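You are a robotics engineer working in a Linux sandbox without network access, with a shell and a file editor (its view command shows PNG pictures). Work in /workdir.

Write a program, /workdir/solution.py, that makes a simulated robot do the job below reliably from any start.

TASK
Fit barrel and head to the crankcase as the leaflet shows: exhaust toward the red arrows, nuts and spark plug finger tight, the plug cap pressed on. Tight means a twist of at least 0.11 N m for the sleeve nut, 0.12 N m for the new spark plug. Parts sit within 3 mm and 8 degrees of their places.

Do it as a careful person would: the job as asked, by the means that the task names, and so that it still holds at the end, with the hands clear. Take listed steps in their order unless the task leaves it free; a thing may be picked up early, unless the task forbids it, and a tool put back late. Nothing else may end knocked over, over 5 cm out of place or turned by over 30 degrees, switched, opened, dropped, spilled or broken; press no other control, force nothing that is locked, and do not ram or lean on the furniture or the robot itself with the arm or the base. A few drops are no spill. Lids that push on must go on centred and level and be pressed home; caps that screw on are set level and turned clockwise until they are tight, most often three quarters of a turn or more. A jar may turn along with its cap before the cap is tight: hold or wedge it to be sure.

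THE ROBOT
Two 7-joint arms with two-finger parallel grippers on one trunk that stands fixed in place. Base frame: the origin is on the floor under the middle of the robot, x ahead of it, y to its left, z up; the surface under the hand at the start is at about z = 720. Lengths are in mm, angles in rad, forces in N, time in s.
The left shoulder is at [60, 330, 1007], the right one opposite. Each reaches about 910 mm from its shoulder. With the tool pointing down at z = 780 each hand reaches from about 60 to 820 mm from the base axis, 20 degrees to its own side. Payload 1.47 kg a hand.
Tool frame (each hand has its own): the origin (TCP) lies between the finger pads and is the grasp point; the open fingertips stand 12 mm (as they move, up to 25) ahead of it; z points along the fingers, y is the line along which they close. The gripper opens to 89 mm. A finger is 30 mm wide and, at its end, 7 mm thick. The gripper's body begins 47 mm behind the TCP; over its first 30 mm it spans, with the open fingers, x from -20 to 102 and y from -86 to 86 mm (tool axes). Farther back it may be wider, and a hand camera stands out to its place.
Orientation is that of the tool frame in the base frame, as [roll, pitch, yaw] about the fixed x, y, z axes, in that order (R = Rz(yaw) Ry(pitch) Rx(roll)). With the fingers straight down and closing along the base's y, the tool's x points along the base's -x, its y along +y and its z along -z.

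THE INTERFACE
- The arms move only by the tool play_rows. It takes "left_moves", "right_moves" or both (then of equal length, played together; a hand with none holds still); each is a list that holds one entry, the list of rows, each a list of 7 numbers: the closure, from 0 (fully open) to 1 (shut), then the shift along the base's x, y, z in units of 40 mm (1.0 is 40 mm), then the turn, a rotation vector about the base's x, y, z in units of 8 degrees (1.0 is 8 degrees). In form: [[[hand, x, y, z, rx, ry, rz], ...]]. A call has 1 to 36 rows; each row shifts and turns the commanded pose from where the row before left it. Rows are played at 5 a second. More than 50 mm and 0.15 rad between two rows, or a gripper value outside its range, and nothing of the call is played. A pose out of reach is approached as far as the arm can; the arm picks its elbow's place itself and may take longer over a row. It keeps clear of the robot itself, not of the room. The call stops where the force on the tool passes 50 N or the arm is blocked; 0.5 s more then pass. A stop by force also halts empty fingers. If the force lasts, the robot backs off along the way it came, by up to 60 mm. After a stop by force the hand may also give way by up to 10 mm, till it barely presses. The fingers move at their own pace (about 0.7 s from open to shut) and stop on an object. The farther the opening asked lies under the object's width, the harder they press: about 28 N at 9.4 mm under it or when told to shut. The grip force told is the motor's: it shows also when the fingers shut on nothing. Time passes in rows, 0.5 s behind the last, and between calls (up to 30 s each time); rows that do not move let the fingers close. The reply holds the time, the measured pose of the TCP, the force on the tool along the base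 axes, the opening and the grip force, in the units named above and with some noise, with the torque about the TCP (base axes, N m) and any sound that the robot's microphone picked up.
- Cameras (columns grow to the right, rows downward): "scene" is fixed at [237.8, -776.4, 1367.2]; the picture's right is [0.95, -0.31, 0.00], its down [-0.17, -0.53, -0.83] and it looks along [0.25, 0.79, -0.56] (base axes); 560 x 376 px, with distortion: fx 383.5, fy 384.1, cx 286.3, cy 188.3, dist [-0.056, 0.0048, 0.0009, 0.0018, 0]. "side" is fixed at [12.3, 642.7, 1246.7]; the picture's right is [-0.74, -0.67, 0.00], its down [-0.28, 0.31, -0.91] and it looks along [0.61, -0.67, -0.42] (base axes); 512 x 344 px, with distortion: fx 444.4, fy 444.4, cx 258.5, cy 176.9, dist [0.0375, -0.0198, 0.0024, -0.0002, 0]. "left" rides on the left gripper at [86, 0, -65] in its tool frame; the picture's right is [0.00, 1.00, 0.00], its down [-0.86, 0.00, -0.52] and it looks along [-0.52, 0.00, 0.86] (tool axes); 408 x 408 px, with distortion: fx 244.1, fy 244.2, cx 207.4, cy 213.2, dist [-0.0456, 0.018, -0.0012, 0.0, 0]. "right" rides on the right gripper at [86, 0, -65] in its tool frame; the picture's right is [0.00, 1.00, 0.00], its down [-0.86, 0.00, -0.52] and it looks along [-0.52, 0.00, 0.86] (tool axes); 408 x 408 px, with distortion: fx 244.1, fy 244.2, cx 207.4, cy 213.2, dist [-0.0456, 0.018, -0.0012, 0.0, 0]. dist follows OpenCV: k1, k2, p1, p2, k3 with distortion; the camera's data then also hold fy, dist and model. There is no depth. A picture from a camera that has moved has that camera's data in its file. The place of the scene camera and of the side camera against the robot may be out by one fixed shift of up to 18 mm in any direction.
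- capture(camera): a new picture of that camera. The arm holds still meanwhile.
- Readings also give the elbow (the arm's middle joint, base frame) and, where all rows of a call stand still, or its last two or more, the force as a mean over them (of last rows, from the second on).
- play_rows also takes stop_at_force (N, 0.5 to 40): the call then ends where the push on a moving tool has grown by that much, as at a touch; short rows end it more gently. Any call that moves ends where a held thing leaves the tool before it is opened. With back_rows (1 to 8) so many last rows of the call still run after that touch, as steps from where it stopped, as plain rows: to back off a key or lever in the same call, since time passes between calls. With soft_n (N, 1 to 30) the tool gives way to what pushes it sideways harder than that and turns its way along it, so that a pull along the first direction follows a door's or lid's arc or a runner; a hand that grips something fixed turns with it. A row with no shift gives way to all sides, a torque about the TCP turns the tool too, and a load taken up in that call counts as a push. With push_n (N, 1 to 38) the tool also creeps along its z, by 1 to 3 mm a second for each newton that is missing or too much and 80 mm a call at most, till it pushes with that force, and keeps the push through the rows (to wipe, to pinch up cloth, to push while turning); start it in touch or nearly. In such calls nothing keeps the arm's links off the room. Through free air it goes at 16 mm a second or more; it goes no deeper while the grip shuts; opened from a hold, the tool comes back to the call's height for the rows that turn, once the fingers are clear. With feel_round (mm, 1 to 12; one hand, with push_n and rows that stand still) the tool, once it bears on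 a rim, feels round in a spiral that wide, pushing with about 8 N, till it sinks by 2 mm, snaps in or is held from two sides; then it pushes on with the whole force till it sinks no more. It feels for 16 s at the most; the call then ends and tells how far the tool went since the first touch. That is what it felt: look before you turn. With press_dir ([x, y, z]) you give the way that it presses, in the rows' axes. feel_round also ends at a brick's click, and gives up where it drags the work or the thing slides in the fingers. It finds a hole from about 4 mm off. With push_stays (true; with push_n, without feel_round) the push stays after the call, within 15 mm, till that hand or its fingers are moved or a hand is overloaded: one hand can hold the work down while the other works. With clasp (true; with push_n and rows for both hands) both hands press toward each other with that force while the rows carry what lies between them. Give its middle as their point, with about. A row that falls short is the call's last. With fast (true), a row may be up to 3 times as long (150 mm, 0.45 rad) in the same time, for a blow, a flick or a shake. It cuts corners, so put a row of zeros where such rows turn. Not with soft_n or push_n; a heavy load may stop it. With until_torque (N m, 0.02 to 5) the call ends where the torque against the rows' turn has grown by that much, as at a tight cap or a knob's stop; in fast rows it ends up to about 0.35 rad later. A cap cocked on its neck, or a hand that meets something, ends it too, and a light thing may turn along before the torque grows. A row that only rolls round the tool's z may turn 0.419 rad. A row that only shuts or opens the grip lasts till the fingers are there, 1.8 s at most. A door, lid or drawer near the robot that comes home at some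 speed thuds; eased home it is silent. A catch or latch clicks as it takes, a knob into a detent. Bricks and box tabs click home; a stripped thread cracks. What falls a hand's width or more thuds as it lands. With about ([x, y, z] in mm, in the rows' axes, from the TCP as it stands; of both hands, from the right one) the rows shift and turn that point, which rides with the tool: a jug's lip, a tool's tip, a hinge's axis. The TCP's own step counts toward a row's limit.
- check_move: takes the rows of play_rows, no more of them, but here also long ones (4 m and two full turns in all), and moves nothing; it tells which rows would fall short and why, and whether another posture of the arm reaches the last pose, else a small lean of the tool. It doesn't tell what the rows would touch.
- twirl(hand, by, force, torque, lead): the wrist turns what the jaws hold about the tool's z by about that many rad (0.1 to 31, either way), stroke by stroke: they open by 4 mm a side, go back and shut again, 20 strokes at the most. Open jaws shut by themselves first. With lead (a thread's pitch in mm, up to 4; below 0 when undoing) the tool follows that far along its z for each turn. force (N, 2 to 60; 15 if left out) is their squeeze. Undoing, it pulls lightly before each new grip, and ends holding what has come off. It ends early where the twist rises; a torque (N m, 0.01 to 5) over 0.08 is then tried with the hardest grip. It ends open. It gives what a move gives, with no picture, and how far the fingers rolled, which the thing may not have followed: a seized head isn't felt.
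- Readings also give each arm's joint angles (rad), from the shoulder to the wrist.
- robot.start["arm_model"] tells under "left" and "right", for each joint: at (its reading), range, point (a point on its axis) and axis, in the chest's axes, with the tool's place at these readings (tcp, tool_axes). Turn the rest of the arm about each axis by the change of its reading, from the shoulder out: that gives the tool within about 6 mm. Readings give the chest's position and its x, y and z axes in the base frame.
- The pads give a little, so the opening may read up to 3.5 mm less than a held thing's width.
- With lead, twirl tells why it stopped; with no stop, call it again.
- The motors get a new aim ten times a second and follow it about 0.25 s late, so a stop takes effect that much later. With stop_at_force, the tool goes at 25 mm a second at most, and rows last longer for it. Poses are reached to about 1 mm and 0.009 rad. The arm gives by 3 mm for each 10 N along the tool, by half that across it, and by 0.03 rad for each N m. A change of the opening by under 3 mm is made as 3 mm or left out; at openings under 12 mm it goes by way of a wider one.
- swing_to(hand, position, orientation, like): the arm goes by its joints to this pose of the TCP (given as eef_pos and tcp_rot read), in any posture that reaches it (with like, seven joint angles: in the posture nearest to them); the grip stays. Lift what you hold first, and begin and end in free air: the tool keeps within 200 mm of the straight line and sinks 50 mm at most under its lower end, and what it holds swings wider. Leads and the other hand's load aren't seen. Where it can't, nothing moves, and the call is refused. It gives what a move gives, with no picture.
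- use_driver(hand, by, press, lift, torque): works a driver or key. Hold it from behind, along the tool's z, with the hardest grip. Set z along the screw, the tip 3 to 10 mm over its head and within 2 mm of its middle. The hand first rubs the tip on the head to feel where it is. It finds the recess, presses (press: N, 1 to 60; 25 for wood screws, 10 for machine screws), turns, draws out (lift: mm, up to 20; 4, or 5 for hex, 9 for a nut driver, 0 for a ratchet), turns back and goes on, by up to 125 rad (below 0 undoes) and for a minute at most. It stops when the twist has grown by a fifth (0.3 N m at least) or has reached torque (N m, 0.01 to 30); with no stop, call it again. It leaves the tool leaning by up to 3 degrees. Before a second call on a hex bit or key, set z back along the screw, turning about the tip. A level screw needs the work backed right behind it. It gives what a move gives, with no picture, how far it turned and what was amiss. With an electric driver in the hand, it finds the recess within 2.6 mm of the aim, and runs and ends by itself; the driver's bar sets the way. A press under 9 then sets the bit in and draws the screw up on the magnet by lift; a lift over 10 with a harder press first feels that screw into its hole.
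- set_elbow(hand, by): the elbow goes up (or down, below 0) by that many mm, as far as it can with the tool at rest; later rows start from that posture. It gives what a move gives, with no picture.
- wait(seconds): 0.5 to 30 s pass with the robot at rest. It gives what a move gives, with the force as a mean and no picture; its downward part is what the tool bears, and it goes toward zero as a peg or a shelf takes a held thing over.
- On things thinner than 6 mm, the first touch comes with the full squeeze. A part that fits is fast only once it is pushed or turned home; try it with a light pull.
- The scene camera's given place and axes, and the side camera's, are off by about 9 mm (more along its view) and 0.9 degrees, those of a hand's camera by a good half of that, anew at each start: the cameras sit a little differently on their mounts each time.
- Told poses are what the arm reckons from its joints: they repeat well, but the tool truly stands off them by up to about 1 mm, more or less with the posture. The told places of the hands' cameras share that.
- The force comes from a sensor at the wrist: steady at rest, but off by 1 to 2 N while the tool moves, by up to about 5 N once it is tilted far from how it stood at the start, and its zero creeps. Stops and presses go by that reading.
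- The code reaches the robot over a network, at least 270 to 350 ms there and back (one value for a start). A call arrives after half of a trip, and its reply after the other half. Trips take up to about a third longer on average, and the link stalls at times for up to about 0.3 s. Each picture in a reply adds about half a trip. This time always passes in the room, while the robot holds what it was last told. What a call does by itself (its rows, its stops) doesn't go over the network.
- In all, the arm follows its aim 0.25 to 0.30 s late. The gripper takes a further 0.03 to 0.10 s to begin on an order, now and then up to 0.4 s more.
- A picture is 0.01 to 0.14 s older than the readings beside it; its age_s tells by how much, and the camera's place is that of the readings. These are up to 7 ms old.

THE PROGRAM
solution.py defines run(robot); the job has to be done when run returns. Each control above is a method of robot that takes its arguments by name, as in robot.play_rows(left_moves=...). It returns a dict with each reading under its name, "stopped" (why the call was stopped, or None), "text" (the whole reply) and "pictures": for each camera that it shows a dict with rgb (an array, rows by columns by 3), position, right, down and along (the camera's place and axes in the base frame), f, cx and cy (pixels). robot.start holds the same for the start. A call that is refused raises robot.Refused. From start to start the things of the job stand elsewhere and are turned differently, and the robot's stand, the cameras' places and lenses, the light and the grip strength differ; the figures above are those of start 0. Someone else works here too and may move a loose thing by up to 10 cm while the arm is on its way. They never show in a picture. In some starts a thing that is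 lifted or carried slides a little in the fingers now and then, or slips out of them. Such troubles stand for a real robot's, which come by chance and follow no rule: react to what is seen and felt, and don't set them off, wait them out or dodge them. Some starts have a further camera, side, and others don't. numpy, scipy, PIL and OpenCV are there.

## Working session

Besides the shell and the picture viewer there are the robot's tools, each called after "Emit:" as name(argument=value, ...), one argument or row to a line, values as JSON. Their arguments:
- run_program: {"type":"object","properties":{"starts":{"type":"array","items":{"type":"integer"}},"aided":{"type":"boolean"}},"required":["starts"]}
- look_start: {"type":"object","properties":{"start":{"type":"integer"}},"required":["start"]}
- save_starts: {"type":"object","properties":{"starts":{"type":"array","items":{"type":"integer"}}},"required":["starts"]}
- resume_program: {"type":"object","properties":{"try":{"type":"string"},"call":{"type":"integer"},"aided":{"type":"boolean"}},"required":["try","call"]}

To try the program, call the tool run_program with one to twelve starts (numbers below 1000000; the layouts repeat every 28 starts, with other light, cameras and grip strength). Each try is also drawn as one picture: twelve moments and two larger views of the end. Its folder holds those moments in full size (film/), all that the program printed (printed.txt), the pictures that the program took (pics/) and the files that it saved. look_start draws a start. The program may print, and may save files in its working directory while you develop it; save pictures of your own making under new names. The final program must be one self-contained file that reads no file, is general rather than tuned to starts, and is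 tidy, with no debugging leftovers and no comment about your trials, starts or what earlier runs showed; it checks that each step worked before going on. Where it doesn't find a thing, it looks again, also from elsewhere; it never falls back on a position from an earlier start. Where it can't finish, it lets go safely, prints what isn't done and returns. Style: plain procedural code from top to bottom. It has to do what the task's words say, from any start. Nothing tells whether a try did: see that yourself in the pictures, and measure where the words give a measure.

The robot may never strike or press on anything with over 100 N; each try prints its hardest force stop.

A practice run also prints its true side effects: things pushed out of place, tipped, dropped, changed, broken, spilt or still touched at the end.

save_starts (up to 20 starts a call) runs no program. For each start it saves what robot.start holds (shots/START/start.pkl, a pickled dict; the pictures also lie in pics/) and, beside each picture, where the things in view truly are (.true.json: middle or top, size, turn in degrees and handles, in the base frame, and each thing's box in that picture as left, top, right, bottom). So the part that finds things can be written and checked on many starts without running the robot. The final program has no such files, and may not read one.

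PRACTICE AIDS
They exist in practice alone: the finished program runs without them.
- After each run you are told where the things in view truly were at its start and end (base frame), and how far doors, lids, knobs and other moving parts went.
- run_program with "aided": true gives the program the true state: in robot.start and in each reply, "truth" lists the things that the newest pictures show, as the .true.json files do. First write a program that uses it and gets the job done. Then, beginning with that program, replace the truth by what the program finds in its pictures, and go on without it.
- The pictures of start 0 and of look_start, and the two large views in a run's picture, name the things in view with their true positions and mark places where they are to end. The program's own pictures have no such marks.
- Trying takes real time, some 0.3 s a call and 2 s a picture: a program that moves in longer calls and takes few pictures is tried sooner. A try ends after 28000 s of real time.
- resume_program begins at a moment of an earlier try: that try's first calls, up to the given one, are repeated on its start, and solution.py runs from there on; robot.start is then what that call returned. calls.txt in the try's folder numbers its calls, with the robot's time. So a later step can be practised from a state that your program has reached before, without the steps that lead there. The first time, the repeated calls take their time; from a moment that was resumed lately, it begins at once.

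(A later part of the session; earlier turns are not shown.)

```bash
cd /workdir; cat src/c_plan.py
```

```text
# ---------------------------------------------------------------- planning

RISE = 24.
SIGHT = [(-0.35, 0, 0.94), (-0.1, 0, 1), (-0.62, 0, 0.78), (-0.3, 0.35, 0.9), (-0.3, -0.35, 0.9)]


def options(p, R, cost, balls, lifts, without=None, least=0.5, hands=HANDS, near=False):
    """Of these tool poses, those that a hand reaches with room to spare at each lift: (cost, hand, index, posture).

    The posture is that at the last lift. A least gap below nil eats into the margins, also those of reach. After a
    trouble the order is shuffled a little, to try something else."""
    blocks, found = obstacles(without), []
    gap, clear = np.full((len(p), len(balls)), 40.), np.arange(len(p))
    for lift in lifts:
        places = p[clear, None] + lift * UP + balls[:, :3] @ R[clear].transpose(0, 2, 1)
        gap[clear] = np.minimum(gap[clear], gaps(places, balls[:, 3], blocks))
        clear = np.flatnonzero(gap.min(1) >= least)
        if not len(clear):
            return []
    cost = cost + (np.maximum(10 - gap[:, balls[:, 3] > 0], 0) / 6).max(1) ** 2 + np.maximum(3 - gap.min(1), 0) / 4
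    for hand in hands:
        some = clear[np.linalg.norm(p[clear] - 270 * R[clear, :, 2] - shoulder(hand), axis=1) < 740]
        some = some[np.argsort(cost[some])[:260]]
        if not len(some):
            continue
        around = np.vstack([blocks, other_arm(hand, W['home'][other(hand)])])
        first, short = inverse(hand, p[some] + lifts[-1] * UP, R[some])
        last, shorter = inverse(hand, p[some] + lifts[0] * UP, R[some], first)
        good = (short < 0.5) & (shorter < 0.5) & (hand_gap(p[some] + lifts[-1] * UP, R[some], balls, around) > least)
        total = cost[some] + W['dice'].uniform(0, 0.01 + W['shuffle'], len(some)) + 0.5 * (hand != W['busy'])
        total += near * np.abs(first - joints(hand)).max(1) / 3
        for q in (first, last):
            good &= usable(hand, q, 0.6 + 0.04 * min(least, 0)) & (arm_gap(hand, q, around) > 5)
            total += strain(hand, q)[0] / 2 + 4 * np.maximum(1 - q[:, 3], 0) + 2 * np.maximum(0.15 - q[:, 5], 0)
        found += [(total[k], hand, some[k], first[k]) for k in np.flatnonzero(good)]
    return sorted(found, key=lambda option: option[0])


def go(hand, q, p, R, width=None):
    """Parks the other arm and brings this one to a planned pose, with the jaws at this width."""
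    park(other(hand))
    W['busy'] = hand
    if width is not None and width < opening(hand) - 2:
        jaws(hand, width)
    travel(hand, q, p, R)
    if width is not None and width > opening(hand) + 2:
        jaws(hand, width)


def in_clear_view(places, target, blocks, skip=22.):
    """Whether the lines from these places to the target pass all blocks."""
    reach = np.linalg.norm(places - target, axis=1)[:, None]
    steps = skip + (reach - skip) * np.linspace(0, 1, 40) ** 1.3
    return gaps(target + steps[..., None] * unit(places - target)[:, None], np.zeros(40), blocks).min(1) > 3


def look_at(target, towards, distance, without=None, hands=HANDS, rays=SIGHT):
    """Takes a picture of the target from about this direction and distance, along one of these rays (tool frame)."""
    R = np.array([tool(yaw, tilt) for yaw in range(0, 360, 15) for tilt in (0, 14, 28, 42, 56)])
    way = np.concatenate([R @ ray for ray in unit(np.array(rays))])
    cost = (np.degrees(np.arccos(np.clip(-way @ unit(np.array(towards)), -1, 1))) / 9) ** 2
    cost += np.repeat(np.arange(len(rays)) / 4, len(R))
    R = np.tile(R, (len(rays), 1, 1))
    for far in (1, 1.4, 1.9):
        places = target - far * distance * way
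        keep = np.flatnonzero(in_clear_view(places, target, obstacles(without, False)) & (cost < 40))
        p = places - R @ CAMERA
        found = options(p[keep], R[keep], cost[keep], hand_balls(OPEN), [0], None, 14, hands, True) if len(keep) else []
        for _, hand, k, q in found[:9:4]:
            try:
                go(hand, q, p[keep[k]], R[keep[k]], OPEN)
                return look(hand)
            except Trouble as trouble:
                print(trouble)
    raise Trouble('no pose from which to look at %s' % np.round(target))


def pinch(spot, yaw, tilt, depth, width):
    """The tool pose whose fingers reach that deep below a spot, with the spot midway across the pads."""
    R, slope, side = tool(yaw, tilt), np.tan(np.radians(np.abs(tilt))) + 1e-9, np.where(np.less(tilt, 0), -1., 1.)
    middle = (np.minimum(depth / slope, 30 * np.hypot(1, slope) - depth * slope) - depth * slope) / 2
    corner = tip(width) * R[..., 2] - 15 * side[..., None] * R[..., 0]
    return spot - np.multiply.outer(depth, UP) - (side * middle)[..., None] * turn(UP, yaw)[..., 0] - corner, R


def wall_grip(top, yaw, tilt, side):
    """The tool pose with one finger in the barrel's bore and one on the fins at that side."""
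    t, depth = np.radians(tilt), 24 - 0.6 * tilt
    back = -15 * np.cos(t) - (depth + 15 * np.sin(t)) * np.tan(t)
    front = min(15 * np.cos(t), depth / np.tan(t + 1e-6))
    inside = np.sqrt(23.4 ** 2 - ((front - back) / 2) ** 2)
    R = tool(yaw, tilt)
    return top + turn(UP, yaw) @ [-(back + front) / 2, side * (inside + 45) / 2, -depth] - R @ [0, 0, tip(45 - inside)], R


def lies_flat(part):
    """Whether a gasket or washer is off its holder, so that only fingertips pressed onto the top can catch its edge."""
    return part['kind'] in HOLDERS and part['p'][2] < ground(part['p']) + 6


def grips(part):
    """Groups of ways to take a part so that it can be fitted at once: (width, opening, [(p, R, cost)])."""
    p, R, name, kind = part['p'], part['R'], part['kind'], KINDS[part['kind']]
    width, yaw, ways = kind['width'], heading(R[:, 0]), []
    raised = not lies_flat(part)
    if name.endswith('gasket'):
        for quarter in range(4):
            for tilt in range(0, 25, 3):
                Rt = R @ tool(90 * quarter, tilt)
                ways.append((p - Rt @ [0, 0, tip(width) - 10.5 + tilt / 4], Rt, tilt / 10) if raised
                            else (*pinch(p, yaw + 90 * quarter, tilt, 1, width), tilt))
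        return [(width, OPEN, ways)]
    if name == 'barrel':
        return [(width, 42, [(*wall_grip(p, yaw + 90 * quarter, tilt, side), tilt / 4 + quarter % 2)
                             for quarter in range(4) for side in (1, -1) for tilt in (0, 6, 10, 14, 18)])]
    if name == 'head':
        return [(width, OPEN, [(*pinch(p + 24.4 * UP, yaw + half, tilt, 9.4, width), tilt / 6)
                               for half in (0, 180) for tilt in (0, 6, 10, 14, 18)])]
    if name == 'washer':
        for yaw in range(0, 360, 15):
            for tilt in range(0, 31, 5):
                Rt = tool(yaw, tilt)
                ways.append((p - Rt @ [-min(tilt, 10), 0, tip(width) - 4.5], Rt, tilt / 8) if raised
                            else (*pinch(p, yaw, tilt, 1, width), tilt))
        return [(width, 28, ways)]
    axis = R[:, 2]
    for yaw in range(0, 360, 15) if abs(axis[2]) > 0.95 else (heading(axis), heading(-axis)):
        for tilt in range(0, 61, 5):
            lean = np.degrees(np.arccos(np.clip(-tool(yaw, tilt)[:, 2] @ axis, -1, 1)))
            for less in (0, 1.2, 2.4) if lean < 58 else ():
                ways.append((*pinch(p + kind['hold'] * axis, yaw, tilt, kind['rest'] - 0.7 - less, width),
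                             less + (max(lean - 42, 0) / 10) ** 2 + (max(tilt - 45, 0) / 10) ** 2))
    return [(width, width + spare, [(a, b, c + (14 - spare) / 3) for a, b, c in ways]) for spare in (14, 7) if ways]


def rough_grips(part):
    """Groups of ways to take a nut, the plug or the cap so as to lay it down better; bred to fit into tight places."""
    p, axis, kind, dice = part['p'], part['R'][:, 2], KINDS[part['kind']], W['dice']
    half, thick, blocks, groups = kind['box'][1][2], 2 * kind['radius'], obstacles(part), []
    length, deepest = 2 * half * np.hypot(*axis[:2]), min(kind['rest'], 9) - 0.8
    for skew in range(-180, 180, 15):
        along, across = abs(np.sin(np.radians(skew))), abs(np.cos(np.radians(skew)))
        width = length * along + thick * max(across, abs(axis[2]))
        awkward = (1 - abs(axis[2])) * (5 * along * across + 2 * along) * length / 34
        balls = np.vstack([hand_balls(min(width + 9, OPEN)), hand_balls(width)[:35]])
        far = 0.7 * half * (along < 0.3)
        low, high = np.array([[-7, -20, -28, 2, -10, -5, -far * (part['kind'] != 'plug')], [7, 65, 28, deepest, 10, 5, far]])
        genes = np.vstack([dice.uniform(low, high, (60, 7)), [[0, tilt, 0, deepest, 0, 0, 0] for tilt in (0, 15, 30, 45)]])
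        for spread in (0.15, 0.1, 0.07, 0.05, 0.03, 0):
            wide, tilt, lean, depth, aside, over, slide = genes.T
            yaw = heading(axis) + skew + wide
            forth, left = np.moveaxis(turn(UP, yaw), 2, 0)[:2]
            spot = p + np.outer(slide - 9.8 * (part['kind'] == 'plug' and along < 0.3), axis)
            aside = aside * np.clip(1 - np.abs(tilt) / 25, 0, 1)
            place, R = pinch(spot + aside[:, None] * forth + over[:, None] * left, yaw, tilt, depth, width)
            roll = Rotation.from_rotvec(forth * np.radians(lean)[:, None]).as_matrix()
            place, R = spot + np.einsum('nij,nj->ni', roll, place - spot), roll @ R
            cost = awkward + (np.abs([wide / 7, (tilt - 15) / 25, lean / 9, aside / 6, over / 2.5, slide / 7]).sum(0)
                              + (deepest - depth) / 1.5)
            gap = np.minimum(hand_gap(place, R, balls, blocks), hand_gap(place + RISE * UP, R, balls, blocks))
            wrist = np.min([np.linalg.norm(place - 270 * R[..., 2] - shoulder(hand), axis=1) for hand in HANDS], 0)
            best = np.argsort(cost + 3 * np.maximum(0.6 - gap, 0) + np.maximum(wrist - 690, 0) / 5)[:10]
            if gap[best].max() < -160 * spread:
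                break
            genes = np.vstack([genes[best], np.clip(np.repeat(genes[best], 5, 0)
                                                    + dice.normal(0, spread, (50, 7)) * (high - low), low, high)])
        groups.append((width, min(width + 9, OPEN), list(zip(place[best], R[best], cost[best]))))
    return groups


def ground(p):
    """The height of the board, or beside it of the bench."""
    x, y, _ = (p - at(-30, 0, 0)) @ W['engine'][1]
    return BOARD if abs(x) < 165 and abs(y) < 390 else BENCH


def grip_options(part, groups, room):
    """The grips that can be made, best first."""
    found = []
    for width, wide, ways in groups:
        p, R, cost = map(np.array, zip(*ways))
        rise = {'barrel': 36, 'head': 30}.get(part['kind'], RISE)
        balls = np.vstack([hand_balls(wide), hand_balls(width)])
        found += [dict(cost=total, hand=hand, p=p[k], R=R[k], q=q, width=width, opening=wide, rise=rise)
                  for total, hand, k, q in options(p, R, cost, balls, [0, 8, rise], part, room)]
    return sorted(found, key=lambda grip: grip['cost'])


def in_tool(p, R, part):
    """A part's pose in the frame of the tool at p, R."""
    return dict(kind=part['kind'], p=R.T @ (part['p'] - p), R=R.T @ part['R'])


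def seat_options(hand, held, place, had, least):
    """Tool poses that bring a held part to where it is let go on the engine; had: the part's axes before."""
    name, kind = held['kind'], KINDS[held['kind']]
    yaws = np.arange(0., 360, 360 / {'barrel': 1, 'head': 2, 'base gasket': 4, 'head gasket': 4}.get(name, 24))
    R = W['exhaust'] @ turn(UP, yaws) @ held['R'].T
    cost = np.zeros(len(R))
    if name.endswith('gasket'):
        cost = 4. * (np.einsum('nij,ij->n', R @ held['R'], had) < 2)
    p = [place[0], place[1], kind['low']] - R @ held['p']
    rise = kind['entry'] - kind['low'] + 14
    balls = hand_balls(min(kind['width'] + 8, OPEN))
    return [dict(cost=total, p=p[k] + rise * UP, R=R[k], q=q)
            for total, _, k, q in options(p, R, cost, balls, np.linspace(0, rise, 5), None, least, [hand])]


def best_grip(part, groups, room, onward):
    """The grip that is best together with the poses that onward(hand, held) offers for the held part, or None."""
    best, least, tried = None, np.inf, set()
    for grip in grip_options(part, groups, room):
        held = in_tool(grip['p'], grip['R'], part)
        axes = held['R'] if part['kind'] == 'barrel' else held['R'][:, 2]
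        key = (grip['hand'], *np.round(axes.ravel() * 20))
        if grip['cost'] > least - 0.5 or len(tried) > (8 if best else 80):
            break
        if key not in tried:
            tried.add(key)
            for option in onward(grip['hand'], held)[:1]:
                if grip['cost'] + option['cost'] < least:
                    best, least = grip, grip['cost'] + option['cost']
    return best


def plan_fitting(part, place):
    """The best grip with which a hand can take the part straight to its place, if there is one."""
    for least in (0.3, -1, -2.5, -5) if part['kind'] in HOLDERS else [0.3]:
        grip = best_grip(part, grips(part), least, lambda hand, held: seat_options(hand, held, place, part['R'], least))
        if grip:
            return grip
    return None


def laying_options(hand, held, place, width):
    """Tool poses that lay a held part on a free spot of the board from which it is easy to take to its place."""
    kind, ways = KINDS[held['kind']], []
    fitter = shoulder(min(HANDS, key=lambda side: abs(np.linalg.norm((place - shoulder(side))[:2]) - 480)))
    spots = np.array([at(x, y, BOARD) for x in (-150, -115, -70, -20, 25) for y in range(-345, 346, 46)])
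    blocks = obstacles()
    room = gaps(spots[:, None], np.zeros(1), blocks[blocks[:, 8] > BOARD + 1] * [1, 1, 1, 1, 1, 1, 1, 0, 1], 150)[:, 0]
    spare = room - np.linalg.norm(np.abs(kind['box']).max(0)[:2] if 'radius' not in kind else kind['box'][1][2])
    turns = [tool(yaw, tilt) for yaw in range(0, 360, 20) for tilt in (0, 15, 30, 45)]
    if 'radius' not in kind:
        turns = turn(UP, np.arange(0., 360, 30)) @ held['R'].T
    for spot, free in zip(spots[spare > 5], spare[spare > 5]):
        outward = (spot - fitter) * [1, 1, 0]
        for R in turns:
            axis = R @ held['R'][:, 2]
            cost = abs(np.linalg.norm(outward) - 560) / 120 + max(60 - free, 0) / 15
            height = kind['rest'] + 4 * (held['kind'] in HOLDERS)
            if 'radius' in kind:
                off = np.degrees(np.arccos(np.clip(-unit(axis * [1, 1, 0]) @ unit(outward), -1, 1)))
                cost += (off / 40) ** 2 + 4 * abs(axis[2]) + 50 * (abs(axis[2]) > 0.8)
                height = kind['box'][1][2] * abs(axis[2]) + kind['rest'] * np.hypot(*axis[:2])
            ways.append((spot + (height + 3) * UP - R @ held['p'], R, cost))
    if not ways:
        return []
    p, R, cost = map(np.array, zip(*sorted(ways, key=lambda way: way[2])[:1500]))
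    return [dict(cost=total, p=p[k] + 25 * UP, R=R[k], q=q)
            for total, _, k, q in options(p, R, cost, hand_balls(min(width + 12, OPEN)), [0, 25], None, 0, [hand])]


def plan_shifting(part, place):
    """The best grip with which a hand can lay a part that lies awkwardly somewhere better."""
    kind = KINDS[part['kind']]
    for least in (0.3, 0.3, -1, -2.5):
        grip = best_grip(part, rough_grips(part) if 'radius' in kind else grips(part), least,
                         lambda hand, held: laying_options(hand, held, place, kind['width']))
        if grip:
            return grip
    raise Trouble('no way to take the %s' % part['kind'])


def plan_pushing(part):
    """For a rod that lies against the board's edge behind the engine, how shut fingers can push it out from there."""
    x, y, z = (part['p'] - at(0, 0, 0)) @ W['engine'][1]
    if 'radius' not in KINDS[part['kind']] or z > BOARD or not 135 < x < 156 or abs(y) > 90:
        return None
    way, balls, behind = at(0, -150, 0) - at(0, y, 0), hand_balls(0), y + KINDS[part['kind']]['box'][1][2]
    poses = [(*pinch(at(max(x, 146) + out, behind + back, BENCH + 9), heading(way) + skew, tilt, 4, 0),
              abs((skew + 90) % 180 - 90) / 20 + out / 4 + back / 10 + 3 * (abs(skew) < 90 and 0 < tilt < 45))
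             for skew in range(-180, 180, 10) if abs(abs(skew) - 90) > 50
             for tilt in range(0, 61, 6) for out in (0, 3, 6) for back in (13, 23)]
    p, R, cost = map(np.array, zip(*poses))
    gap = np.min([hand_gap(p + share * way, R, balls, obstacles(part)) for share in np.linspace(0, 1, 8)], 0)
    p, R, cost = p[gap > 0], R[gap > 0], cost[gap > 0]
    for _, hand, k, q in options(p, R, cost, balls, [0, 8, RISE], least=0) if len(p) else ():
        end, short = inverse(hand, p[k:k + 1] + way, R[k:k + 1], q, 30)
        if short[0] < 0.5 and usable(hand, end)[0]:
            return dict(hand=hand, q=q, p=p[k], R=R[k], way=way)
    return None


def plan_strokes(spot, width, depth):
    """How to turn an upright hexagon whose top is at spot when it is home: hand, tilt, first yaw, sweep, posture."""
    balls = hand_balls(1.155 * width + 7)
    for tilt, sweep in ((0, 240), (0, 120), (10, 120), (18, 120), (26, 120), (16, 60), (24, 60), (32, 60)):
        yaws = np.arange(-240, 241, 20)
        p, R = map(np.array, zip(*[pinch(spot, yaw, tilt, depth, width) for yaw in yaws]))
        found, plans = options(p, R, 0. * yaws, balls, [0, 8, 30]), []
        for hand in HANDS:
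            reached = {k: (cost, q) for cost, side, k, q in found if side == hand}
            for first in reached:
                arc = [reached.get(first - k) for k in range(sweep // 20 + 2)]
                if all(arc) and np.abs(np.diff([q for _, q in arc], axis=0)).max() < 1:
                    plans.append((np.mean([cost for cost, _ in arc]), hand, tilt, yaws[first], sweep, arc[0][1]))
        if plans:
            return min(plans, key=lambda plan: plan[0])[1:]
    raise Trouble('no hand reaches the place to turn it')
```

```bash
cd /workdir; cat src/d_find.py; cat dev/wrap.py dev/lg.sh dev/strokes.py dev/dv.py dev/sub.py dev/build.py
```

```text
# ----------------------------------------------------------- finding things

def grid(middle, half_x, half_y, cell):
    """Points of a level plane; rows run along y."""
    x, y = np.meshgrid(np.arange(-half_x, half_x + cell / 2, cell), np.arange(-half_y, half_y + cell / 2, cell))
    return middle + np.stack([x, y, 0 * x], -1)


def plan_view(view, kind, points):
    """A channel of a picture, laid out on a grid of points, and which of them are in sight."""
    pixels = project(view, points).astype(np.float32)
    return cv2.remap(channel(view, kind), pixels, None, cv2.INTER_LINEAR), in_sight(view, pixels)


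def search(views, shape, kind, points, yaws, count=3, blur=0.8):
    """The poses on a grid in which a flat shape lies best on the pictures' edges: (score, p, R), best first."""
    cell, slopes, cover = points[0, 1, 0] - points[0, 0, 0], 0, 0
    for view in views:
        image, shown = plan_view(view, kind, points)
        slope = np.array(np.gradient(cv2.GaussianBlur(image, None, blur))[::-1])
        slopes, cover = slopes - shown * slope / (np.hypot(*slope) + 5 / (1 + blur)), cover + shown
    slopes, reach = np.float32(slopes / np.maximum(cover, 1) ** 0.8), int(np.hypot(*shape[:, :2].T).max() / cell) + 1
    scores = []
    for R in turn(UP, np.array(yaws, float)):
        column, row = np.round(shape[:, :3] @ R.T / cell).astype(int).T[:2] + reach
        stamps = np.zeros((2, 2 * reach + 1, 2 * reach + 1), np.float32)
        np.add.at(stamps, (slice(None), row, column), (shape[:, 3:6] @ R.T).T[:2] / len(shape))
        scores.append(sum(cv2.filter2D(slope, -1, stamp, borderType=cv2.BORDER_CONSTANT)
                          for slope, stamp in zip(slopes, stamps)))
    best, found = np.max(scores, 0), []
    for _ in range(count):
        row, column = np.unravel_index(best.argmax(), best.shape)
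        found.append((best[row, column], points[row, column], turn(UP, yaws[np.argmax([s[row, column] for s in scores])])))
        cv2.circle(best, (int(column), int(row)), max(reach // 2, 2), -1, -1)
    return found


def place_engine(p, R):
    W['engine'] = (np.array([p[0], p[1], 0.]), R)
    W['fixtures'] = fixtures()
    W['built']['studs'] = [block(at(*stud), 4, 4, STUD_TOP, DECK, 4) for stud in STUDS]
    W['built']['piston'] = [block(at(0, 0, 0), 23, 23, 873.5, corner=23)]


def spot_engine():
    """Finds the crankcase's green plate roughly; while the pictures leave a doubt, takes more from high up."""
    W['fixtures'] = {'bench': block([0, 0], 2000, 2000, 950, R=np.eye(3)),
                     'beyond': block([1100, 0], 500, 2000, 1200, R=np.eye(3))}
    views = [look(camera) for camera in W['robot'].start['pictures']]
    room, votes = grid(np.array([550., 50., PLATE]), 400, 600, 4), []
    for hand, x, y in ((None, 0, 0), ('left', 400, 100), ('right', 400, -100), ('left', 330, 300), ('right', 330, 0)):
        if hand:
            p, R = np.array([x, y, 1060.]), tool(180 - y / 8)
            go(hand, inverse(hand, p[None], R[None])[0][0], p, R)
            views = [look(hand)]
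        votes += [(max(score - 0.3, 1e-3) * (2 if view['hand'] else 1), p)
                  for view in views for score, p, _ in search([view], PLATE_EDGE, 'green', room, [-5, 0, 5], 2, 2.5)]
        weights, places = map(np.array, zip(*votes))
        agree = np.linalg.norm(places[:, None] - places, axis=2) < 55
        support = agree @ weights
        best = agree[support.argmax()]
        if support.max() > 0.4 + 1.5 * support[~best].max(initial=0):
            return np.average(places[best], 0, weights[best]), np.eye(3)
    raise Trouble('the crankcase was not found')


def calibrate(hand):
    """Measures how the hand's camera sits, by the fingers against the board, and the board's colour in its pictures."""
    side, found = np.sign(shoulder(hand)[1]), []
    spots = [at(-30, y, BOARD) for y in (-270, -200, -130, 130 * side, 250 * side, -300)]
    for spot in sorted(spots, key=lambda spot: np.linalg.norm(spot - shoulder(hand)) > 780):
        try:
            view = look_at(spot, UP, 235, hands=[hand], rays=[(-0.75, 0, 0.66)])
        except Trouble:
            continue
        pixels = project(view, grid(at(-30, 0, BOARD), 140, 360, 8))
        colours = np.array([sample(view['rgb'][..., k], pixels[in_sight(view, pixels)]) for k in range(3)]).T
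        W['wood'][hand] = np.float32(np.median(colours / colours.mean(1, keepdims=True).clip(1), 0))
        found.append(mount_from_fingers(view))
        if sum(max(score - 0.75, 0) for _, _, score in found) > 0.25:
            break
    if not found or max(score for _, _, score in found) < 0.6:
        raise Trouble('the %s camera could not be measured' % hand)
    places, axes, scores = map(np.array, zip(*found))
    W['mount'][hand] = (np.average(places, 0, scores ** 20), Rotation.from_matrix(axes).mean(scores ** 20).as_matrix())


def find_engine():
    """Finds the crankcase, and the side of it that the red arrows mark."""
    place_engine(*spot_engine())
    W['unseen'] = [block(at(-30, 0, 0), 190, 420, 825), block(at(0, 0, 0), 60, 60, 950)]
    for hand in HANDS:
        calibrate(hand)
    views = []
    for towards in ((-0.4, 0, 1), (0, 0.5, 1), (0, -0.5, 1), (0.3, 0, 1)):
        views.append(look_at(at(0, 0, STUD_TOP + 5), towards, 160))
        _, p, R = search(views, PLATE_EDGE, 'green', grid(at(0, 0, PLATE), 150, 160, 2), range(-12, 13, 3), 1)[0]
        p, R, score = fit(views, PLATE_BODY, 'green', p, R)
        sides = [min(np.percentile([plan_view(view, 'red', p + grid([-62, y, 0], 12, 16, 1.5) @ side.T)[0]
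                                    for view in views], 97) for y in (-50, 50))
                 for side in R @ turn(UP, [0, 90, 180, 270])]
        if score > 0.55 and max(sides) > 15 + 2 * np.median(sides).clip(0):
            place_engine(p, R)
            W['unseen'] = [block(at(-30, 240, 0), 190, 180, 825)]
            W['exhaust'] = R @ turn(UP, 90 * np.argmax(sides))
            return
    raise Trouble('the plate with the red arrows was not found')


def lying(yaw, slope=0.):
    """The axes of a nut, the plug or the cap whose top end points that way."""
    return turn(UP, yaw) @ turn([0, 1, 0], 90 - slope) @ turn(UP, 30)


def resting(name, p):
    """Where a part at about this place has its origin: on its holder, if that is there, else on the ground."""
    heights = [z for x, y, z in HOLDERS.get(name, ()) if np.linalg.norm((at(x, y, z) - p)[:2]) < KINDS[name]['width'] / 3]
    return np.array([p[0], p[1], heights[0] if heights else ground(p) + KINDS[name]['rest']])


def patches(view, name, points):
    """Brass patches of about a nut's size, or red ones of the cap's, on a grid: (score, p, R)."""
    (red, shown), (brass, _), (grey, _) = (plan_view(view, kind, points) for kind in ('red', 'brass', 'grey'))
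    mask = (brass > np.minimum(12 + 0.2 * grey, 42)) & (red < 0.55 * brass) if name == 'nut' else red > 15 + 0.55 * grey
    mask = cv2.morphologyEx(np.uint8(mask & shown), cv2.MORPH_CLOSE, np.ones((5, 5)))
    count, labels = cv2.connectedComponents(cv2.morphologyEx(mask, cv2.MORPH_OPEN, np.ones((3, 3))))
    cell, found = points[0, 1, 0] - points[0, 0, 0], []
    for label in range(1, count):
        patch = points[labels == label]
        share = len(patch) * cell ** 2 / (560 if name == 'nut' else 900)
        if 0.2 < share < 3.5:
            spread, axes = np.linalg.eigh(np.cov(patch.T))
            if 2.2 ** 2 < spread[1] < 13 ** 2:
                steep = unit(view['place'] - patch.mean(0))[2]
                found.append((min(share, 1) * steep, patch.mean(0), lying(heading(axes[:, 2]))))
    return found


def plug_likeness(view, p, R):
    """How much a place looks like the plug: a white insulator, a grey hexagon and a dark thread in a row."""
    pieces = [p + np.outer(np.linspace(a, b, 9), R[:, 2]) for a, b in ((0, 22), (-19, -7), (-31, -24))]
    white, _, dark = (np.median(seen(view, 'grey', piece)) + 1 for piece in pieces)
    neutral = min(tint(view, 'steel', piece) for piece in pieces)
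    return np.prod(np.clip([2.2 * (white - dark) / (white + dark), neutral / 0.22, white / 150], 0, 1))


# For each kind of part: the height at which it is looked for, the turns that are tried, and the least score.
SOUGHT = {'base gasket': (745.5, range(0, 90, 10), 0.45), 'barrel': (815, range(0, 90, 6), 0.5),
          'head gasket': (745.5, range(0, 90, 10), 0.38), 'head': (760, range(0, 180, 6), 0.29),
          'washer': (743.6, [0], 0.68), 'nut': (740, None, 0.18), 'plug': (742, range(0, 360, 15), 0.5),
          'cap': (742, None, 0.2)}


def spot(view, name, middle, half_x, half_y):
    """What may be loose parts of one kind, in a stretch of the bench round that middle: (score, p, R)."""
    (height, yaws, least), kind = SOUGHT[name], KINDS[name]
    points = grid(middle * [1, 1, 0] + height * UP, half_x, half_y, 1.5)
    if name == 'plug':
        found = [(score, p, lying(heading(R[:, 0]))) for score, p, R in search([view], INSULATOR, 'white', points, yaws, 12)]
        found = [(score * plug_likeness(view, p, R), p, R) for score, p, R in found]
    elif yaws is None:
        found = patches(view, name, points)
    else:
        found = search([view], kind['shape'], kind['colour'], points, yaws, 5 if name == 'washer' else 1)
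    engine = np.array([W['fixtures']['case'], W['fixtures']['shaft'], *sum(W['built'].values(), [])])
    return [(score, p, R) for score, p, R in found if score > least and in_clear_view(view['place'][None], p, engine, 0)[0]]


def loose(name):
    return [part for part in W['loose'] if part['kind'] == name]


def survey():
    """Looks over the board, and on from elsewhere while some are missing, and lists the parts still to be fitted."""
    views, found = [], {name: [] for name in W['wanted']}
    for k, (x, y, z) in enumerate([(-30, 270, 830), (125, 70, 745), (125, -70, 745), (-30, -270, 745), (-120, -30, 745),
                                   (-120, 300, 830), (-130, 110, 830), (90, -340, 745), (-130, -340, 745),
                                   (70, 320, 830), (0, -130, 745), (0, 130, 830)]):
        try:
            views.append(look_at(at(x, y, z) + W['shuffle'] * W['dice'].uniform(-5, 5, 3) * [1, 1, 0], UP, 1060 - z))
        except Trouble as trouble:
            print(trouble)
            continue
        parts = []
        for name in found:
            found[name] += [(*each, views[-1]) for each in spot(views[-1], name, at(-5, 0, 0), 200, 460)]
            apart = 24 if name in ('nut', 'washer') else np.inf
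            for _, p, R, view in sorted(found[name], key=lambda each: -each[0]):
                if all(np.linalg.norm(p - part['p']) > apart for part in parts if part['kind'] == name):
                    parts.append(dict(kind=name, p=p, R=R, view=view))
        if k >= 4 and all(sum(part['kind'] == name for part in parts) >= W['wanted'].count(name) for name in found):
            break
    if not views:
        raise Trouble('the board could not be looked at')
    for part in parts:
        kind, view = KINDS[part['kind']], part.pop('view')
        if 'radius' not in kind:
            part['p'], part['R'], _ = fit([view], kind['shape'], kind['colour'], resting(part['kind'], part['p']), part['R'])
        if part['kind'] == 'barrel':
            W['unseen'] = [block(part['p'], 71, 71, 795, corner=71)]
    W['loose'] = parts
    if not W['leaflet']:
        above = [view for view in views if (view['place'] - at(70, 0, 0)) @ W['engine'][1][:, 0] > 0]
        yaws = heading(W['engine'][1][:, 0]) + np.arange(-3, 3.1, 0.5)
        for score, p, R in search(above, LEAFLET_EDGE, 'light', grid(at(173, 110, 850), 20, 110, 1), yaws, 1, 2) if above else ():
            if score > 0.7:
                W['leaflet'] = (p * [1, 1, 0], R)
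                W['fixtures'] = fixtures()


def cocked_gasket(name):
    """A list of the gasket that hangs tilted on the studs, if it does."""
    kind, top = KINDS[name], at(0, 0, STUD_TOP + 1.5)
    views = [look_at(top, UP + side * W['exhaust'][:, 1], 160) for side in (0.3, -0.3)]
    p, R, score = max((fit(views, kind['shape'], kind['colour'], top - (0.55 * tilt + lower) * UP,
                           W['exhaust'] @ turn(UP, yaw) @ turn([0, 1, 0], tilt), (4, 4, 6, 8, 8, 2), (12, 8, 5, 3, 2))
                       for yaw in range(0, 360, 90) for tilt in (12, 24, 36) for lower in (0, 12)), key=lambda each: each[2])
    return [dict(kind=name, p=p, R=R)] if score > 0.36 and p[2] > STUD_TOP - 30 else []


def exhaust_seen(view, p, R):
    """Whether the brown stub shows at the barrel's -x side; None if the picture does not show that spot."""
    points = p + grid(np.array([-61., 0, -32]), 5, 6, 2).reshape(-1, 3) @ R.T
    body = np.array([block(p, 45, 45, p[2], R=R)])
    if in_clear_view(view['place'][None], points.mean(0), body, 0)[0] and in_sight(view, project(view, points)).all():
        red, steel = (np.median(seen(view, kind, points) / (seen(view, 'grey', points) + 3)) for kind in ('red', 'steel'))
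        return bool(0.04 < min(red + 0.02, red + steel / 2) and red < 0.6)
    return None


def examine_barrel(part):
    """Finds out on which side the barrel's exhaust is: from above, then from its likeliest sides, till two looks agree."""
    sides, votes, looked = part['R'] @ turn(UP, [0, 90, 180, 270]), np.zeros(4), np.zeros(4)
    for k in range(6):
        side = np.argmax(votes - looked)
        looked[side] += 1.5 * (k > 0)
        try:
            view = look_at(part['p'], UP - 0.4 * (k > 0) * sides[side][:, 0], 220, part)
        except Trouble as trouble:
            print(trouble)
            continue
        p, R, score = fit([view], BARREL, 'light', part['p'], part['R'], (3, 3, 0, 0, 0, 3))
        if score < 0.4 or np.linalg.norm(p - part['p']) > 6:
            raise Trouble('the barrel is not where it was')
        votes += [{True: 1, None: 0, False: -1}[exhaust_seen(view, p, axes)] for axes in sides]
        second, best = np.argsort(votes)[-2:]
        if votes[best] >= 2 + max(votes[second], 0):
            part['R'], W['unseen'] = sides[best], []
            return True
    raise Trouble("the barrel's exhaust was not found")


def outline(part):
    """The shape and channel by which a loose part is fitted; off the board, only the plug's insulator stands out."""
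    ends = part['p'] + np.outer([-30, 30], part['R'][:, 2])
    if part['kind'] == 'plug' and min(map(ground, ends)) < BOARD:
        return PLUG[3:4], 'white'
    return KINDS[part['kind']]['shape'], KINDS[part['kind']]['colour']


def fit_rod(part, views, spots):
    """Fits a nut, the plug or the cap, seen at these spots in the views, as lying, leaning or standing."""
    kind, (shape, colour), fits = KINDS[part['kind']], outline(part), []
    flat = ground(part['p']) + kind['rest']
    for height, slope, bonus in ((flat, 0, 0.1), (BOARD + 4, 25, 0), (BOARD + 4, -25, 0),
                                 (ground(part['p']) + kind['box'][1][2], 90, 0)):
        p = np.mean([on_level(view, project(view, place), height)[0] for view, place in zip(views, spots)], 0)
        p, R, score = fit(views, shape, colour, p, lying(heading(part['R'][:, 2]), slope), (9, 9, 2, 12, 12, 12),
                          (12, 8, 5, 3, 2))
        fits.append((score + bonus, p, R))
    score, p, R = max(fits, key=lambda each: each[0])
    if abs(R[2, 2]) < 0.12 and abs(p[2] - flat) < 3:
        p, R, _ = fit(views, shape, colour, resting(part['kind'], p), lying(heading(R[:, 2])), spans=(4, 3, 2))
    part.update(p=p, R=R)
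    return score


def bore_seen(view, p, R):
    """How much of a bore shows in a nut's end at -z; None if the picture does not show that end well."""
    face = p - 17 * R[:, 2]
    inner, outer = (face + np.vstack([ring(r)[:, :3] for r in radii]) @ R.T for radii in ((1.8, 2.6, 3.3), (5.2, 6)))
    if unit(view['place'] - face) @ -R[:, 2] > 0.34 and in_sight(view, project(view, outer)).all():
        return 1 - np.percentile(seen(view, 'grey', inner), 20) / (np.median(seen(view, 'grey', outer)) + 1e-6)


def groove_seen(view, p, R):
    """How dark a thin ring shows round the cap, near its end at +z."""
    front = unit(np.cross(R[:, 2], np.cross(view['place'] - p, R[:, 2])))
    rings = np.arange(4, 17, 0.25)[:, None, None] * R[:, 2] + 10 * turn(R[:, 2], np.arange(-40, 41, 10)) @ front
    shade = np.log(seen(view, 'grey', p + rings).mean(1) + 5)
    return (np.minimum(shade[:-12], shade[12:]) - shade[6:-6]).max()


def examine_rod(part):
    """Measures how a nut, the plug or the cap lies; returns whether it also showed which way round it is."""
    name, views, spots, axis = part['kind'], [], [], unit(part['R'][:, 2] * [1, 1, 0])
    across = np.cross(UP, axis)
    for aside in [1.1 * axis, -1.1 * axis] * (name == 'nut') + [0.4 * across, -0.4 * across, 0.4 * axis, -0.4 * axis]:
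        try:
            view = look_at(part['p'], UP + aside, 150 if name == 'nut' else 180, part)
        except Trouble as trouble:
            print(trouble)
            continue
        near = [each for each in spot(view, name, part['p'], 75, 75) if np.linalg.norm((each[1] - part['p'])[:2]) < 28]
        if near:
            _, p, R = min(near, key=lambda each: np.linalg.norm(each[1] - part['p']) - 20 * each[0])
            views, spots = views + [view], spots + [p]
            if len(views) == 1:
                part['R'] = R
        elif not views:
            break
        if len(views) > 1 and np.linalg.norm(views[-1]['place'] - views[0]['place']) > 45:
            break
    if not views or fit_rod(part, views, spots) < 0.45:
        raise Trouble('the %s is not where it was' % name)
    if name == 'plug':
        return True
    p, ways = part['p'], [part['R'], part['R'] @ turn([1, 0, 0], 180)]
    signs = [[(bore_seen if name == 'nut' else groove_seen)(view, p, R) for view in views] for R in ways]
    first, second = (max([each for each in end if each is not None], default=0.22) for end in signs)
    part['R'] = ways[int(second > first)]
    return abs(first - second) > (0.09 if name == 'nut' else 0.05)


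def examine(part):
    """Looks closely at a loose part, where the survey does not tell enough; returns whether its pose is now known."""
    if part['kind'] == 'barrel':
        return examine_barrel(part)
    return 'radius' not in KINDS[part['kind']] or examine_rod(part)


# ======================================================== development logging
import pickle, sys, time, traceback, os
LOG = dict(views=[], calls=0, t0=time.process_time(), quiet=0)
def fmt(x):
    if isinstance(x, np.ndarray): return '[' + ' '.join('%.1f' % v for v in x).replace('-0.0', '0').replace('.0', '') + ']'
    return '%.2f' % x if isinstance(x, (float, np.floating)) else x
def log(*a):
    with open('log.txt', 'a') as f:
        print(LOG['calls'], '%.0f' % W['now'].get('clock', 0), *map(fmt, a), file=f)
SKIP = ('call', '_call', 'play', 'move', 'must_move', 'shift', 'swing', 'go', '<listcomp>', '<lambda>', '<genexpr>', 'install', 'do_job', 'fetch', 'examine', 'measure_load_', 'fit', 'look')
def where(n=3):
    return '<'.join([f.name for f in reversed(traceback.extract_stack()[:-2]) if f.name not in SKIP][:n]).split('<run')[0]
def state():
    return {k: v for k, v in W.items() if k not in ('robot', 'now')}
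def look(camera):
    r = W['robot'].capture(camera=camera); v = as_view(r['pictures'][camera], camera if camera in HANDS else None); LOG['calls'] += 1
    LOG['views'].append(dict({k: x for k, x in v.items() if k not in ('rgb', 'hidden')}, call=LOG['calls'], camera=camera, where=where(4), truth=r.get('truth'),
                             held=pickle.loads(pickle.dumps(W['held'])), engine=W.get('engine'), exhaust=W.get('exhaust'), loose=pickle.loads(pickle.dumps(W['loose'])), wanted=list(W['wanted'])))
    v['call'] = LOG['calls']; LOG['truth'] = r.get('truth')
    pickle.dump(dict(views=LOG['views'], mount=W['mount'], wood=W['wood']), open('views.pkl', 'wb'))
    log('look', camera[0], where(), r.get('heard', ''))
    return v
_call = call
def call(name, **k):
    LOG['calls'] += 1
    try:
        s = _call(name, **k)
    except Trouble as e:
        LOG['calls'] -= 1; raise
    h = k.get('hand') or ('left' if 'left_moves' in k else 'right'); r = W['now']
    why = (s or '').replace('stopped in', '').replace('the force on the tool changed by as much as was asked', 'FORCE').replace('the torque grew by the amount asked', 'TORQUE').replace('(%s hand)' % h, '').split('; the comm')[0][:120]
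    log('.', h[0], pose(h)[0], felt(h), r[h + '_wrist_torque'][2], 'w%.1f/%.0f' % (opening(h), r[h + '_grip_force']), where(2), why)
    if r.get('heard'): log('HEARD', r['heard'])
    return s
_fit = fit
def fit(views, shape, kind, p, R, *a, **k):
    out = _fit(views, shape, kind, p, R, *a, **k)
    if LOG['quiet']: LOG['fits'].append(out[2])
    elif 'mount_from' not in where():
        log('fit', kind, len(views), out[0], 'by', out[0] - p, np.degrees(rotvec(out[1] @ R.T)), float(out[2]), where(1))
    return out
_ml = measure_load
def measure_load(*a):
    LOG.update(quiet=1, fits=[]); p, R = load_pose()
    try: v = _ml(*a)
    finally: LOG['quiet'] = 0
    q, Q = load_pose(); things = LOG['truth'] or []
    things = things['things'] if isinstance(things, dict) else things
    t = min([t for t in things if W['held']['kind'] in t['name']], key=lambda t: np.linalg.norm(t['centre'] - q), default=None)
    log('load', W['held']['kind'], q, 'tilt %.0f' % np.degrees(np.arccos(min(Q[2, 2], 1))), 'by', q - p, np.degrees(rotvec(Q @ R.T)), float(LOG['fits'][0]), float(max(LOG['fits'][1:])),
        *(['TRUE', t['centre'] - q, t['tilt']] if t else []))
    return v
_mff = mount_from_fingers
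def mount_from_fingers(v):
    out = _mff(v); log('mount', out[0], float(out[2])); return out
def Trouble_init(self, *a):
    Exception.__init__(self, *a); log('TROUBLE', *a, where(4))
Trouble.__init__ = Trouble_init
def checkpoint(name):
    if W['wanted'] and W['wanted'][0] == STOP: raise Trouble('dev stop')
    os.makedirs('cp', exist_ok=True); pickle.dump(dict(state(), calls=LOG['calls']), open('cp/%03d.pkl' % LOG['calls'], 'wb')); log('DONE', name, 'cpu %.0f' % (time.process_time() - LOG['t0']))
_recover = recover
def recover(*a):
    os.makedirs('cp', exist_ok=True); pickle.dump(dict(state(), calls=LOG['calls']), open('cp/%03d.pkl' % LOG['calls'], 'wb'))
    return _recover(*a)

RESUME = STOP = None
_run = run
def run(robot):
    if 'tweak' in globals(): tweak(robot)
    if not RESUME:
        try: return _run(robot)
        except Exception as e:
            log('CRASH', traceback.format_exc()); return print('Stopped by crash', repr(e)[:80])
    import base64, zlib
    begin(robot); W.update(pickle.loads(zlib.decompress(base64.b64decode(RESUME)))); LOG['calls'] = W.pop('calls')
    try: do_job()
    except Trouble as e: print('Stopped', e)
    finish()
def print(*a, _p=print, **k):
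    if 'file' in k: return _p(*a, **k)
    if str(a[0]).startswith('Stopped'): _p('%d:' % LOG['calls'], *a)
#!/bin/bash
# lg.sh RUN FROM TO [grep -v pattern]; every Nth slide line only
awk -v a=$2 -v b=$3 '$1>=a && $1<=b' /workdir/runs/$1/log.txt | grep -v -E "${4:-^$}" | awk -v N=${N:-1000} '/ slide/{n++; last=$0; if(n%N==0){print; last=""}; next} {if(last!=""){print last; last=""} print}' | cut -d' ' -f1,3- | sed 's/ \. / /' | cut -c1-${W:-130}
import re,sys
f='/workdir/runs/%s/log.txt'%sys.argv[1];a,b=map(int,sys.argv[2:4]);cur=[]
for l in open(f):
    m=re.search(r'^(\d+) .*\. . \[(.*?)\] \[(.*?)\] (\S+) w([\d.]+)/(\d+) (\S+)(.*)',l)
    if m and a<=int(m[1])<=b and 'screw_in' in m[7]:
        if int(m[6])<5:
            if cur: print(m[1],len(cur),' '.join(cur[:2]),'..',' '.join(cur[2:][-3:]),'| open',m[4])
            cur=[]
        else: cur.append('%s/%s%s'%(m[4],m[5],'!'*bool(m[8].strip())))
import pickle,time,glob,os
for f in sorted(glob.glob('/workdir/src/[a-y]_*.py')): exec(compile(open(f).read(),f,'exec'))
np.set_printoptions(precision=2,suppress=True,linewidth=170)
W.update(mount={},wood={},leaflet=None,built={},unseen=[],loose=[],held=None,shuffle=0.,busy=None,dice=np.random.default_rng(0));learn_arms(pickle.load(open('/workdir/shots/0/start.pkl','rb')))
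def things(v,name=''):
    T=v.get('truth') or [];return [t for t in (T['things'] if isinstance(T,dict) else T) if name in t['name']]
def old_views(run,names,h,fix=(0,0,0)):
    P=pickle.load(open('/workdir/runs/%s/pics.pkl'%run,'rb'));out=[]
    off=np.load('/workdir/dev/off0_%s.npy'%h)
    for n in names:
        pic,W['now']=P[n];v=as_view(pic,h)
        if h not in W['mount']:
            v['place']=v['place']+v['axes']@(off[:3]+fix);v['axes']=v['axes']@Rotation.from_rotvec(off[3:]).as_matrix();hide_fingers(v)
        out.append(v)
    return out
def drawn(v,items=(),sc=3,crop=None,g=0.7,kind=None,label=''):
    im=(255*(v['rgb'][:,:,::-1]/255)**g).astype(np.uint8) if kind is None else cv2.cvtColor(np.clip(128+2*channel(v,kind),0,255).astype(np.uint8),cv2.COLOR_GRAY2BGR)
    im=cv2.resize(im,None,fx=sc,fy=sc,interpolation=cv2.INTER_CUBIC)
    for shape,p,R in items:
        pts,nn=edge_points(v,shape,p,R);uv=project(v,pts@R.T+p);ok=in_sight(v,uv)
        for (a,b),o in zip((uv+.5)*sc-.5,ok):
            if abs(a)<1e4 and abs(b)<1e4: cv2.circle(im,(int(round(a)),int(round(b))),1,(0,0,255) if o else (255,0,0),-1)
    if crop:
        u,w=project(v,items[0][1]) if len(crop)==1 else crop[1:];r=int(crop[0]*sc)
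        im=cv2.getRectSubPix(im,(2*r,2*r),(int(u*sc),int(w*sc)))
    cv2.putText(im,label,(4,16),0,0.5,(0,255,255),1)
    return im
def sheet(ims,cols,out='/tmp/a.png'):
    ims=list(ims);H=max(i.shape[0] for i in ims);Wd=max(i.shape[1] for i in ims)
    ims=[cv2.copyMakeBorder(i,0,H-i.shape[0],0,Wd-i.shape[1],0) for i in ims]
    while len(ims)%cols: ims.append(np.zeros_like(ims[0]))
    cv2.imwrite(out,np.vstack([np.hstack(ims[i:i+cols]) for i in range(0,len(ims),cols)]))
def ortho(v,c,yaw,hx,hy,sc=10,grid=5):
    xs,ys=np.meshgrid(np.arange(-hx,hx,1/sc),np.arange(hy,-hy,-1/sc));P=np.stack([xs,ys,0*xs],-1)@turn(UP,yaw).T+c;uv=project(v,P).astype(np.float32)
    im=cv2.remap((255*(v['rgb'][:,:,::-1]/255)**.7).astype(np.uint8),uv[...,0],uv[...,1],cv2.INTER_CUBIC)
    if grid:
        for x in np.arange(-hx//grid*grid,hx,grid):
            for y in np.arange(-hy//grid*grid,hy,grid): cv2.circle(im,(int((x+hx)*sc),int((hy-y)*sc)),2 if x==0 or y==0 else 1,(255,255,0),-1)
    return im
def load(run):
    """views of a logged run, by call number"""
    d=glob.glob('/workdir/runs/%s*'%run if '_' not in run else '/workdir/runs/%s'%run)[0];D=pickle.load(open(d+'/views.pkl','rb'));W['mount'],W['wood']=D['mount'],D['wood'];out={}
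    files=sorted([f for f in glob.glob(d+'/pics/*.png') if not os.path.basename(f).startswith('000')],key=lambda f:int(os.path.basename(f).split('_')[0]))
    for v,f in zip(D['views'],files[-len(D['views']):] if len(files)>len(D['views'])+1 else files):
        v['rgb']=cv2.imread(f)[:,:,::-1].astype(np.float32);v['hidden']=np.zeros(v['rgb'].shape[:2],np.uint8)
        if v['hand']:
            if v['hand'] in W['mount']: mount(v,*W['mount'][v['hand']])
            hide_fingers(v)
        out[v['call']]=v
        if v.get('engine'): W['engine']=v['engine']
    return out
A,B,C,D,H,Y=['/workdir/src/%s.py'%n for n in ('a_base','b_vision','c_plan','d_find','e_hand','y_main')]
def sub(f,a,b,n=1):
    s=open(f).read(); assert s.count(a)>=1,(f,a); assert n==0 or s.count(a)==n,(s.count(a),a); open(f,'w').write(s.replace(a,b))
def func(f,name,new):
    import re
    s=open(f).read(); i=s.index('\ndef %s('%name)+1; m=re.search(r'\n\n\n(?=\S)',s[i:]); j=i+m.start() if m else len(s.rstrip('\n'))
    open(f,'w').write(s[:i]+new.strip('\n')+s[j:])
import sys,glob,base64,zlib
s=''.join(open(f).read() for f in sorted(glob.glob('/workdir/src/[a-z]_*.py')))
for f in sys.argv[1:]:
    if ':' in f:
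        r,n=f.split(':');d=open('/workdir/runs/%s/cp/%03d.pkl'%(r,int(n)),'rb').read();s+='\nRESUME=%r\n'%base64.b64encode(zlib.compress(d)).decode()
    else: s+='\n'+open('/workdir/dev/%s.py'%f).read()
compile(s,'solution.py','exec');open('/workdir/solution.py','w').write(s);print(len(s.split('\n')),'lines')
```

```bash
cd /workdir; W=170 dev/lg.sh 035_start126 295 400 'travel|swing|park|settle' | head -90
```

```text
295 r [514.5 101.5 955.8] [0 0 2.2] 0.03 w16.9/28 feel_on<put_on  row 2 : it sank and bears again, or is held from two sides
296 r [514.1 101.6 955.8] [0.3 0.8 0.1] 0.01 w25.2/0 jaws<let_go 
297 r [514.7 101.1 972.2] [0.9 -0.1 -0.8] 0.03 w25.5/0 let_go 
301 r [545.4 73.3 1000.2] [0.5 0.2 -0.5] 0.02 w88.9/0 jaws<look_at 
302 look r look_at<shows_in_place 
302 DONE washer cpu 19
303 r [545.4 73.3 1000.2] [0.5 0.2 -0.5] 0.02 w27.6/0 jaws<take 
307 look r take 
307 fit steel 1 [612.6 -236.5 743.6] by [0 -1 0] [0 0 0] 0.80 take
310 r [612.6 -236.5 764.2] [0.8 0.2 -0.7] 0.03 w27.6/0 slide<take 
311 r [612.6 -236.6 764.3] [0.8 0.2 -0.7] 0.03 w16.4/28 jaws<take 
312 r [612.5 -236.2 788.7] [0.6 -0.1 -0.6] 0.02 w16.4/28 take 
313 look r measure_load<measure_load<put_on 
313 load washer [612.7 -234.8 770.4] tilt 18 by [0.2 1.3 2.4] [16.9 -4.5 0] 0.34 0.66 TRUE [0.3 -0.2 -3.4] 0
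319 look r measure_load<measure_load<feel_on 
319 load washer [515.9 48.1 953.5] tilt 0 by [0 0 0] [0 0 0] 0.45 0.46 TRUE [0.1 0.9 -2.5] 18
319 fit light 1 [543.9 74.7 902.8] by [0.3 0 0] [0 0 0] 0.40 engine_offset
329 r [514.3 43.7 955.9] [-0.3 -0.7 3.6] 0.05 w16.4/28 slide<feel_on 
330 r [513.5 43.4 956.2] [0.1 -0.4 2.6] 0.06 w16.4/28 feel_on<put_on  row 2 : it sank and bears again, or is held from two sides
331 r [513.3 43.2 968.4] [0.5 -0.3 -0.4] 0.06 w16.4/28 feel_on<put_on 
332 look r feel_on<put_on 
332 fit light 1 [544 75.2 902.8] by [0.4 0.5 0] [0 0 0] 0.28 engine_offset
342 r [514.2 45.1 959] [-5.1 -11.8 -1.5] 0.06 w16.4/28 get_clear<recover 
343 r [515.1 52.4 975.3] [0.6 -0.6 -0.5] 0.06 w16.4/28 get_clear<recover 
344 look r measure_load<measure_load<put_on 
344 load washer [517.4 56.3 957.5] tilt 1 by [0 0 0] [0 0 0] 0.25 0.37 TRUE [-0.4 -0.3 -2.5] 13
346 look r measure_load<measure_load<feel_on 
346 load washer [516.6 48 954.2] tilt 0 by [0 0 0] [0 0 0] 0.31 0.43 TRUE [0.4 0 -2.2] 13
346 fit light 1 [544.4 75.7 902.8] by [0.8 1 0] [0 0 0] 0.37 engine_offset
358 r [514.8 44.3 956.1] [-0.8 -1.5 5] 0.07 w16.4/28 slide<feel_on 
359 r [514.9 38.4 958.9] [0.3 -0.5 2.6] 0.07 w16.4/28 feel_on<put_on 
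360 r [514.2 38.3 966.9] [0.8 -0.6 -0.6] 0.06 w16.4/28 feel_on<put_on 
361 look r feel_on<put_on 
361 fit light 1 [544.2 75.5 902.8] by [0.6 0.9 0] [0 0 0] 0.35 engine_offset
371 r [514.7 44.3 956] [0.1 -0.5 3.4] 0.06 w16.4/28 slide<feel_on 
372 r [513.8 43.7 956.2] [0 0 2.6] 0.07 w16.4/28 feel_on<put_on  row 2 : it sank and bears again, or is held from two sides
373 r [514 43.5 968.2] [0.8 -0.6 -0.7] 0.07 w16.4/28 feel_on<put_on 
374 look r feel_on<put_on 
374 fit light 1 [544.8 75.8 902.8] by [1.2 1.1 0] [0 0 0] 0.31 engine_offset
379 r [515.5 46.9 959.6] [0.1 -0.8 3.2] 0.08 w16.4/28 slide<feel_on 
380 r [513.6 44.6 956.1] [0 -1.8 2.4] 0.06 w16.4/27 feel_on<put_on  row 2 : it sank and bears again, or is held from two sides
381 r [513.1 44.5 967.2] [0.8 -0.5 -0.7] 0.07 w16.4/28 feel_on<put_on 
382 look r feel_on<put_on 
382 fit light 1 [544.4 75.7 902.8] by [0.8 1 0] [0 0 0] 0.34 engine_offset
389 r [517.4 46.1 959.2] [0.6 -0.6 2.1] 0.06 w16.4/28 slide<feel_on 
390 r [513.7 44.6 956.1] [0.3 -1 2.6] 0.07 w16.4/27 feel_on<put_on  row 2 : it sank and bears again, or is held from two sides
391 r [513 44.2 968.1] [0.8 -0.4 -0.5] 0.07 w16.4/28 feel_on<put_on 
392 look r feel_on<put_on 
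392 fit light 1 [544.1 75.2 902.8] by [0.5 0.5 0] [0 0 0] 0.29 engine_offset
398 r [516.6 46.1 958.9] [0.5 -0.3 2.9] 0.07 w16.4/28 slide<feel_on 
399 r [513.8 44.6 956.3] [0.2 -1.1 2.5] 0.04 w16.4/28 feel_on<put_on  row 2 : it sank and bears again, or is held from two sides
400 r [513.4 44.5 968.2] [0.7 -0.5 -0.5] 0.06 w16.4/28 feel_on<put_on 
400 TROUBLE the washer did not go on feel_on<put_on
```

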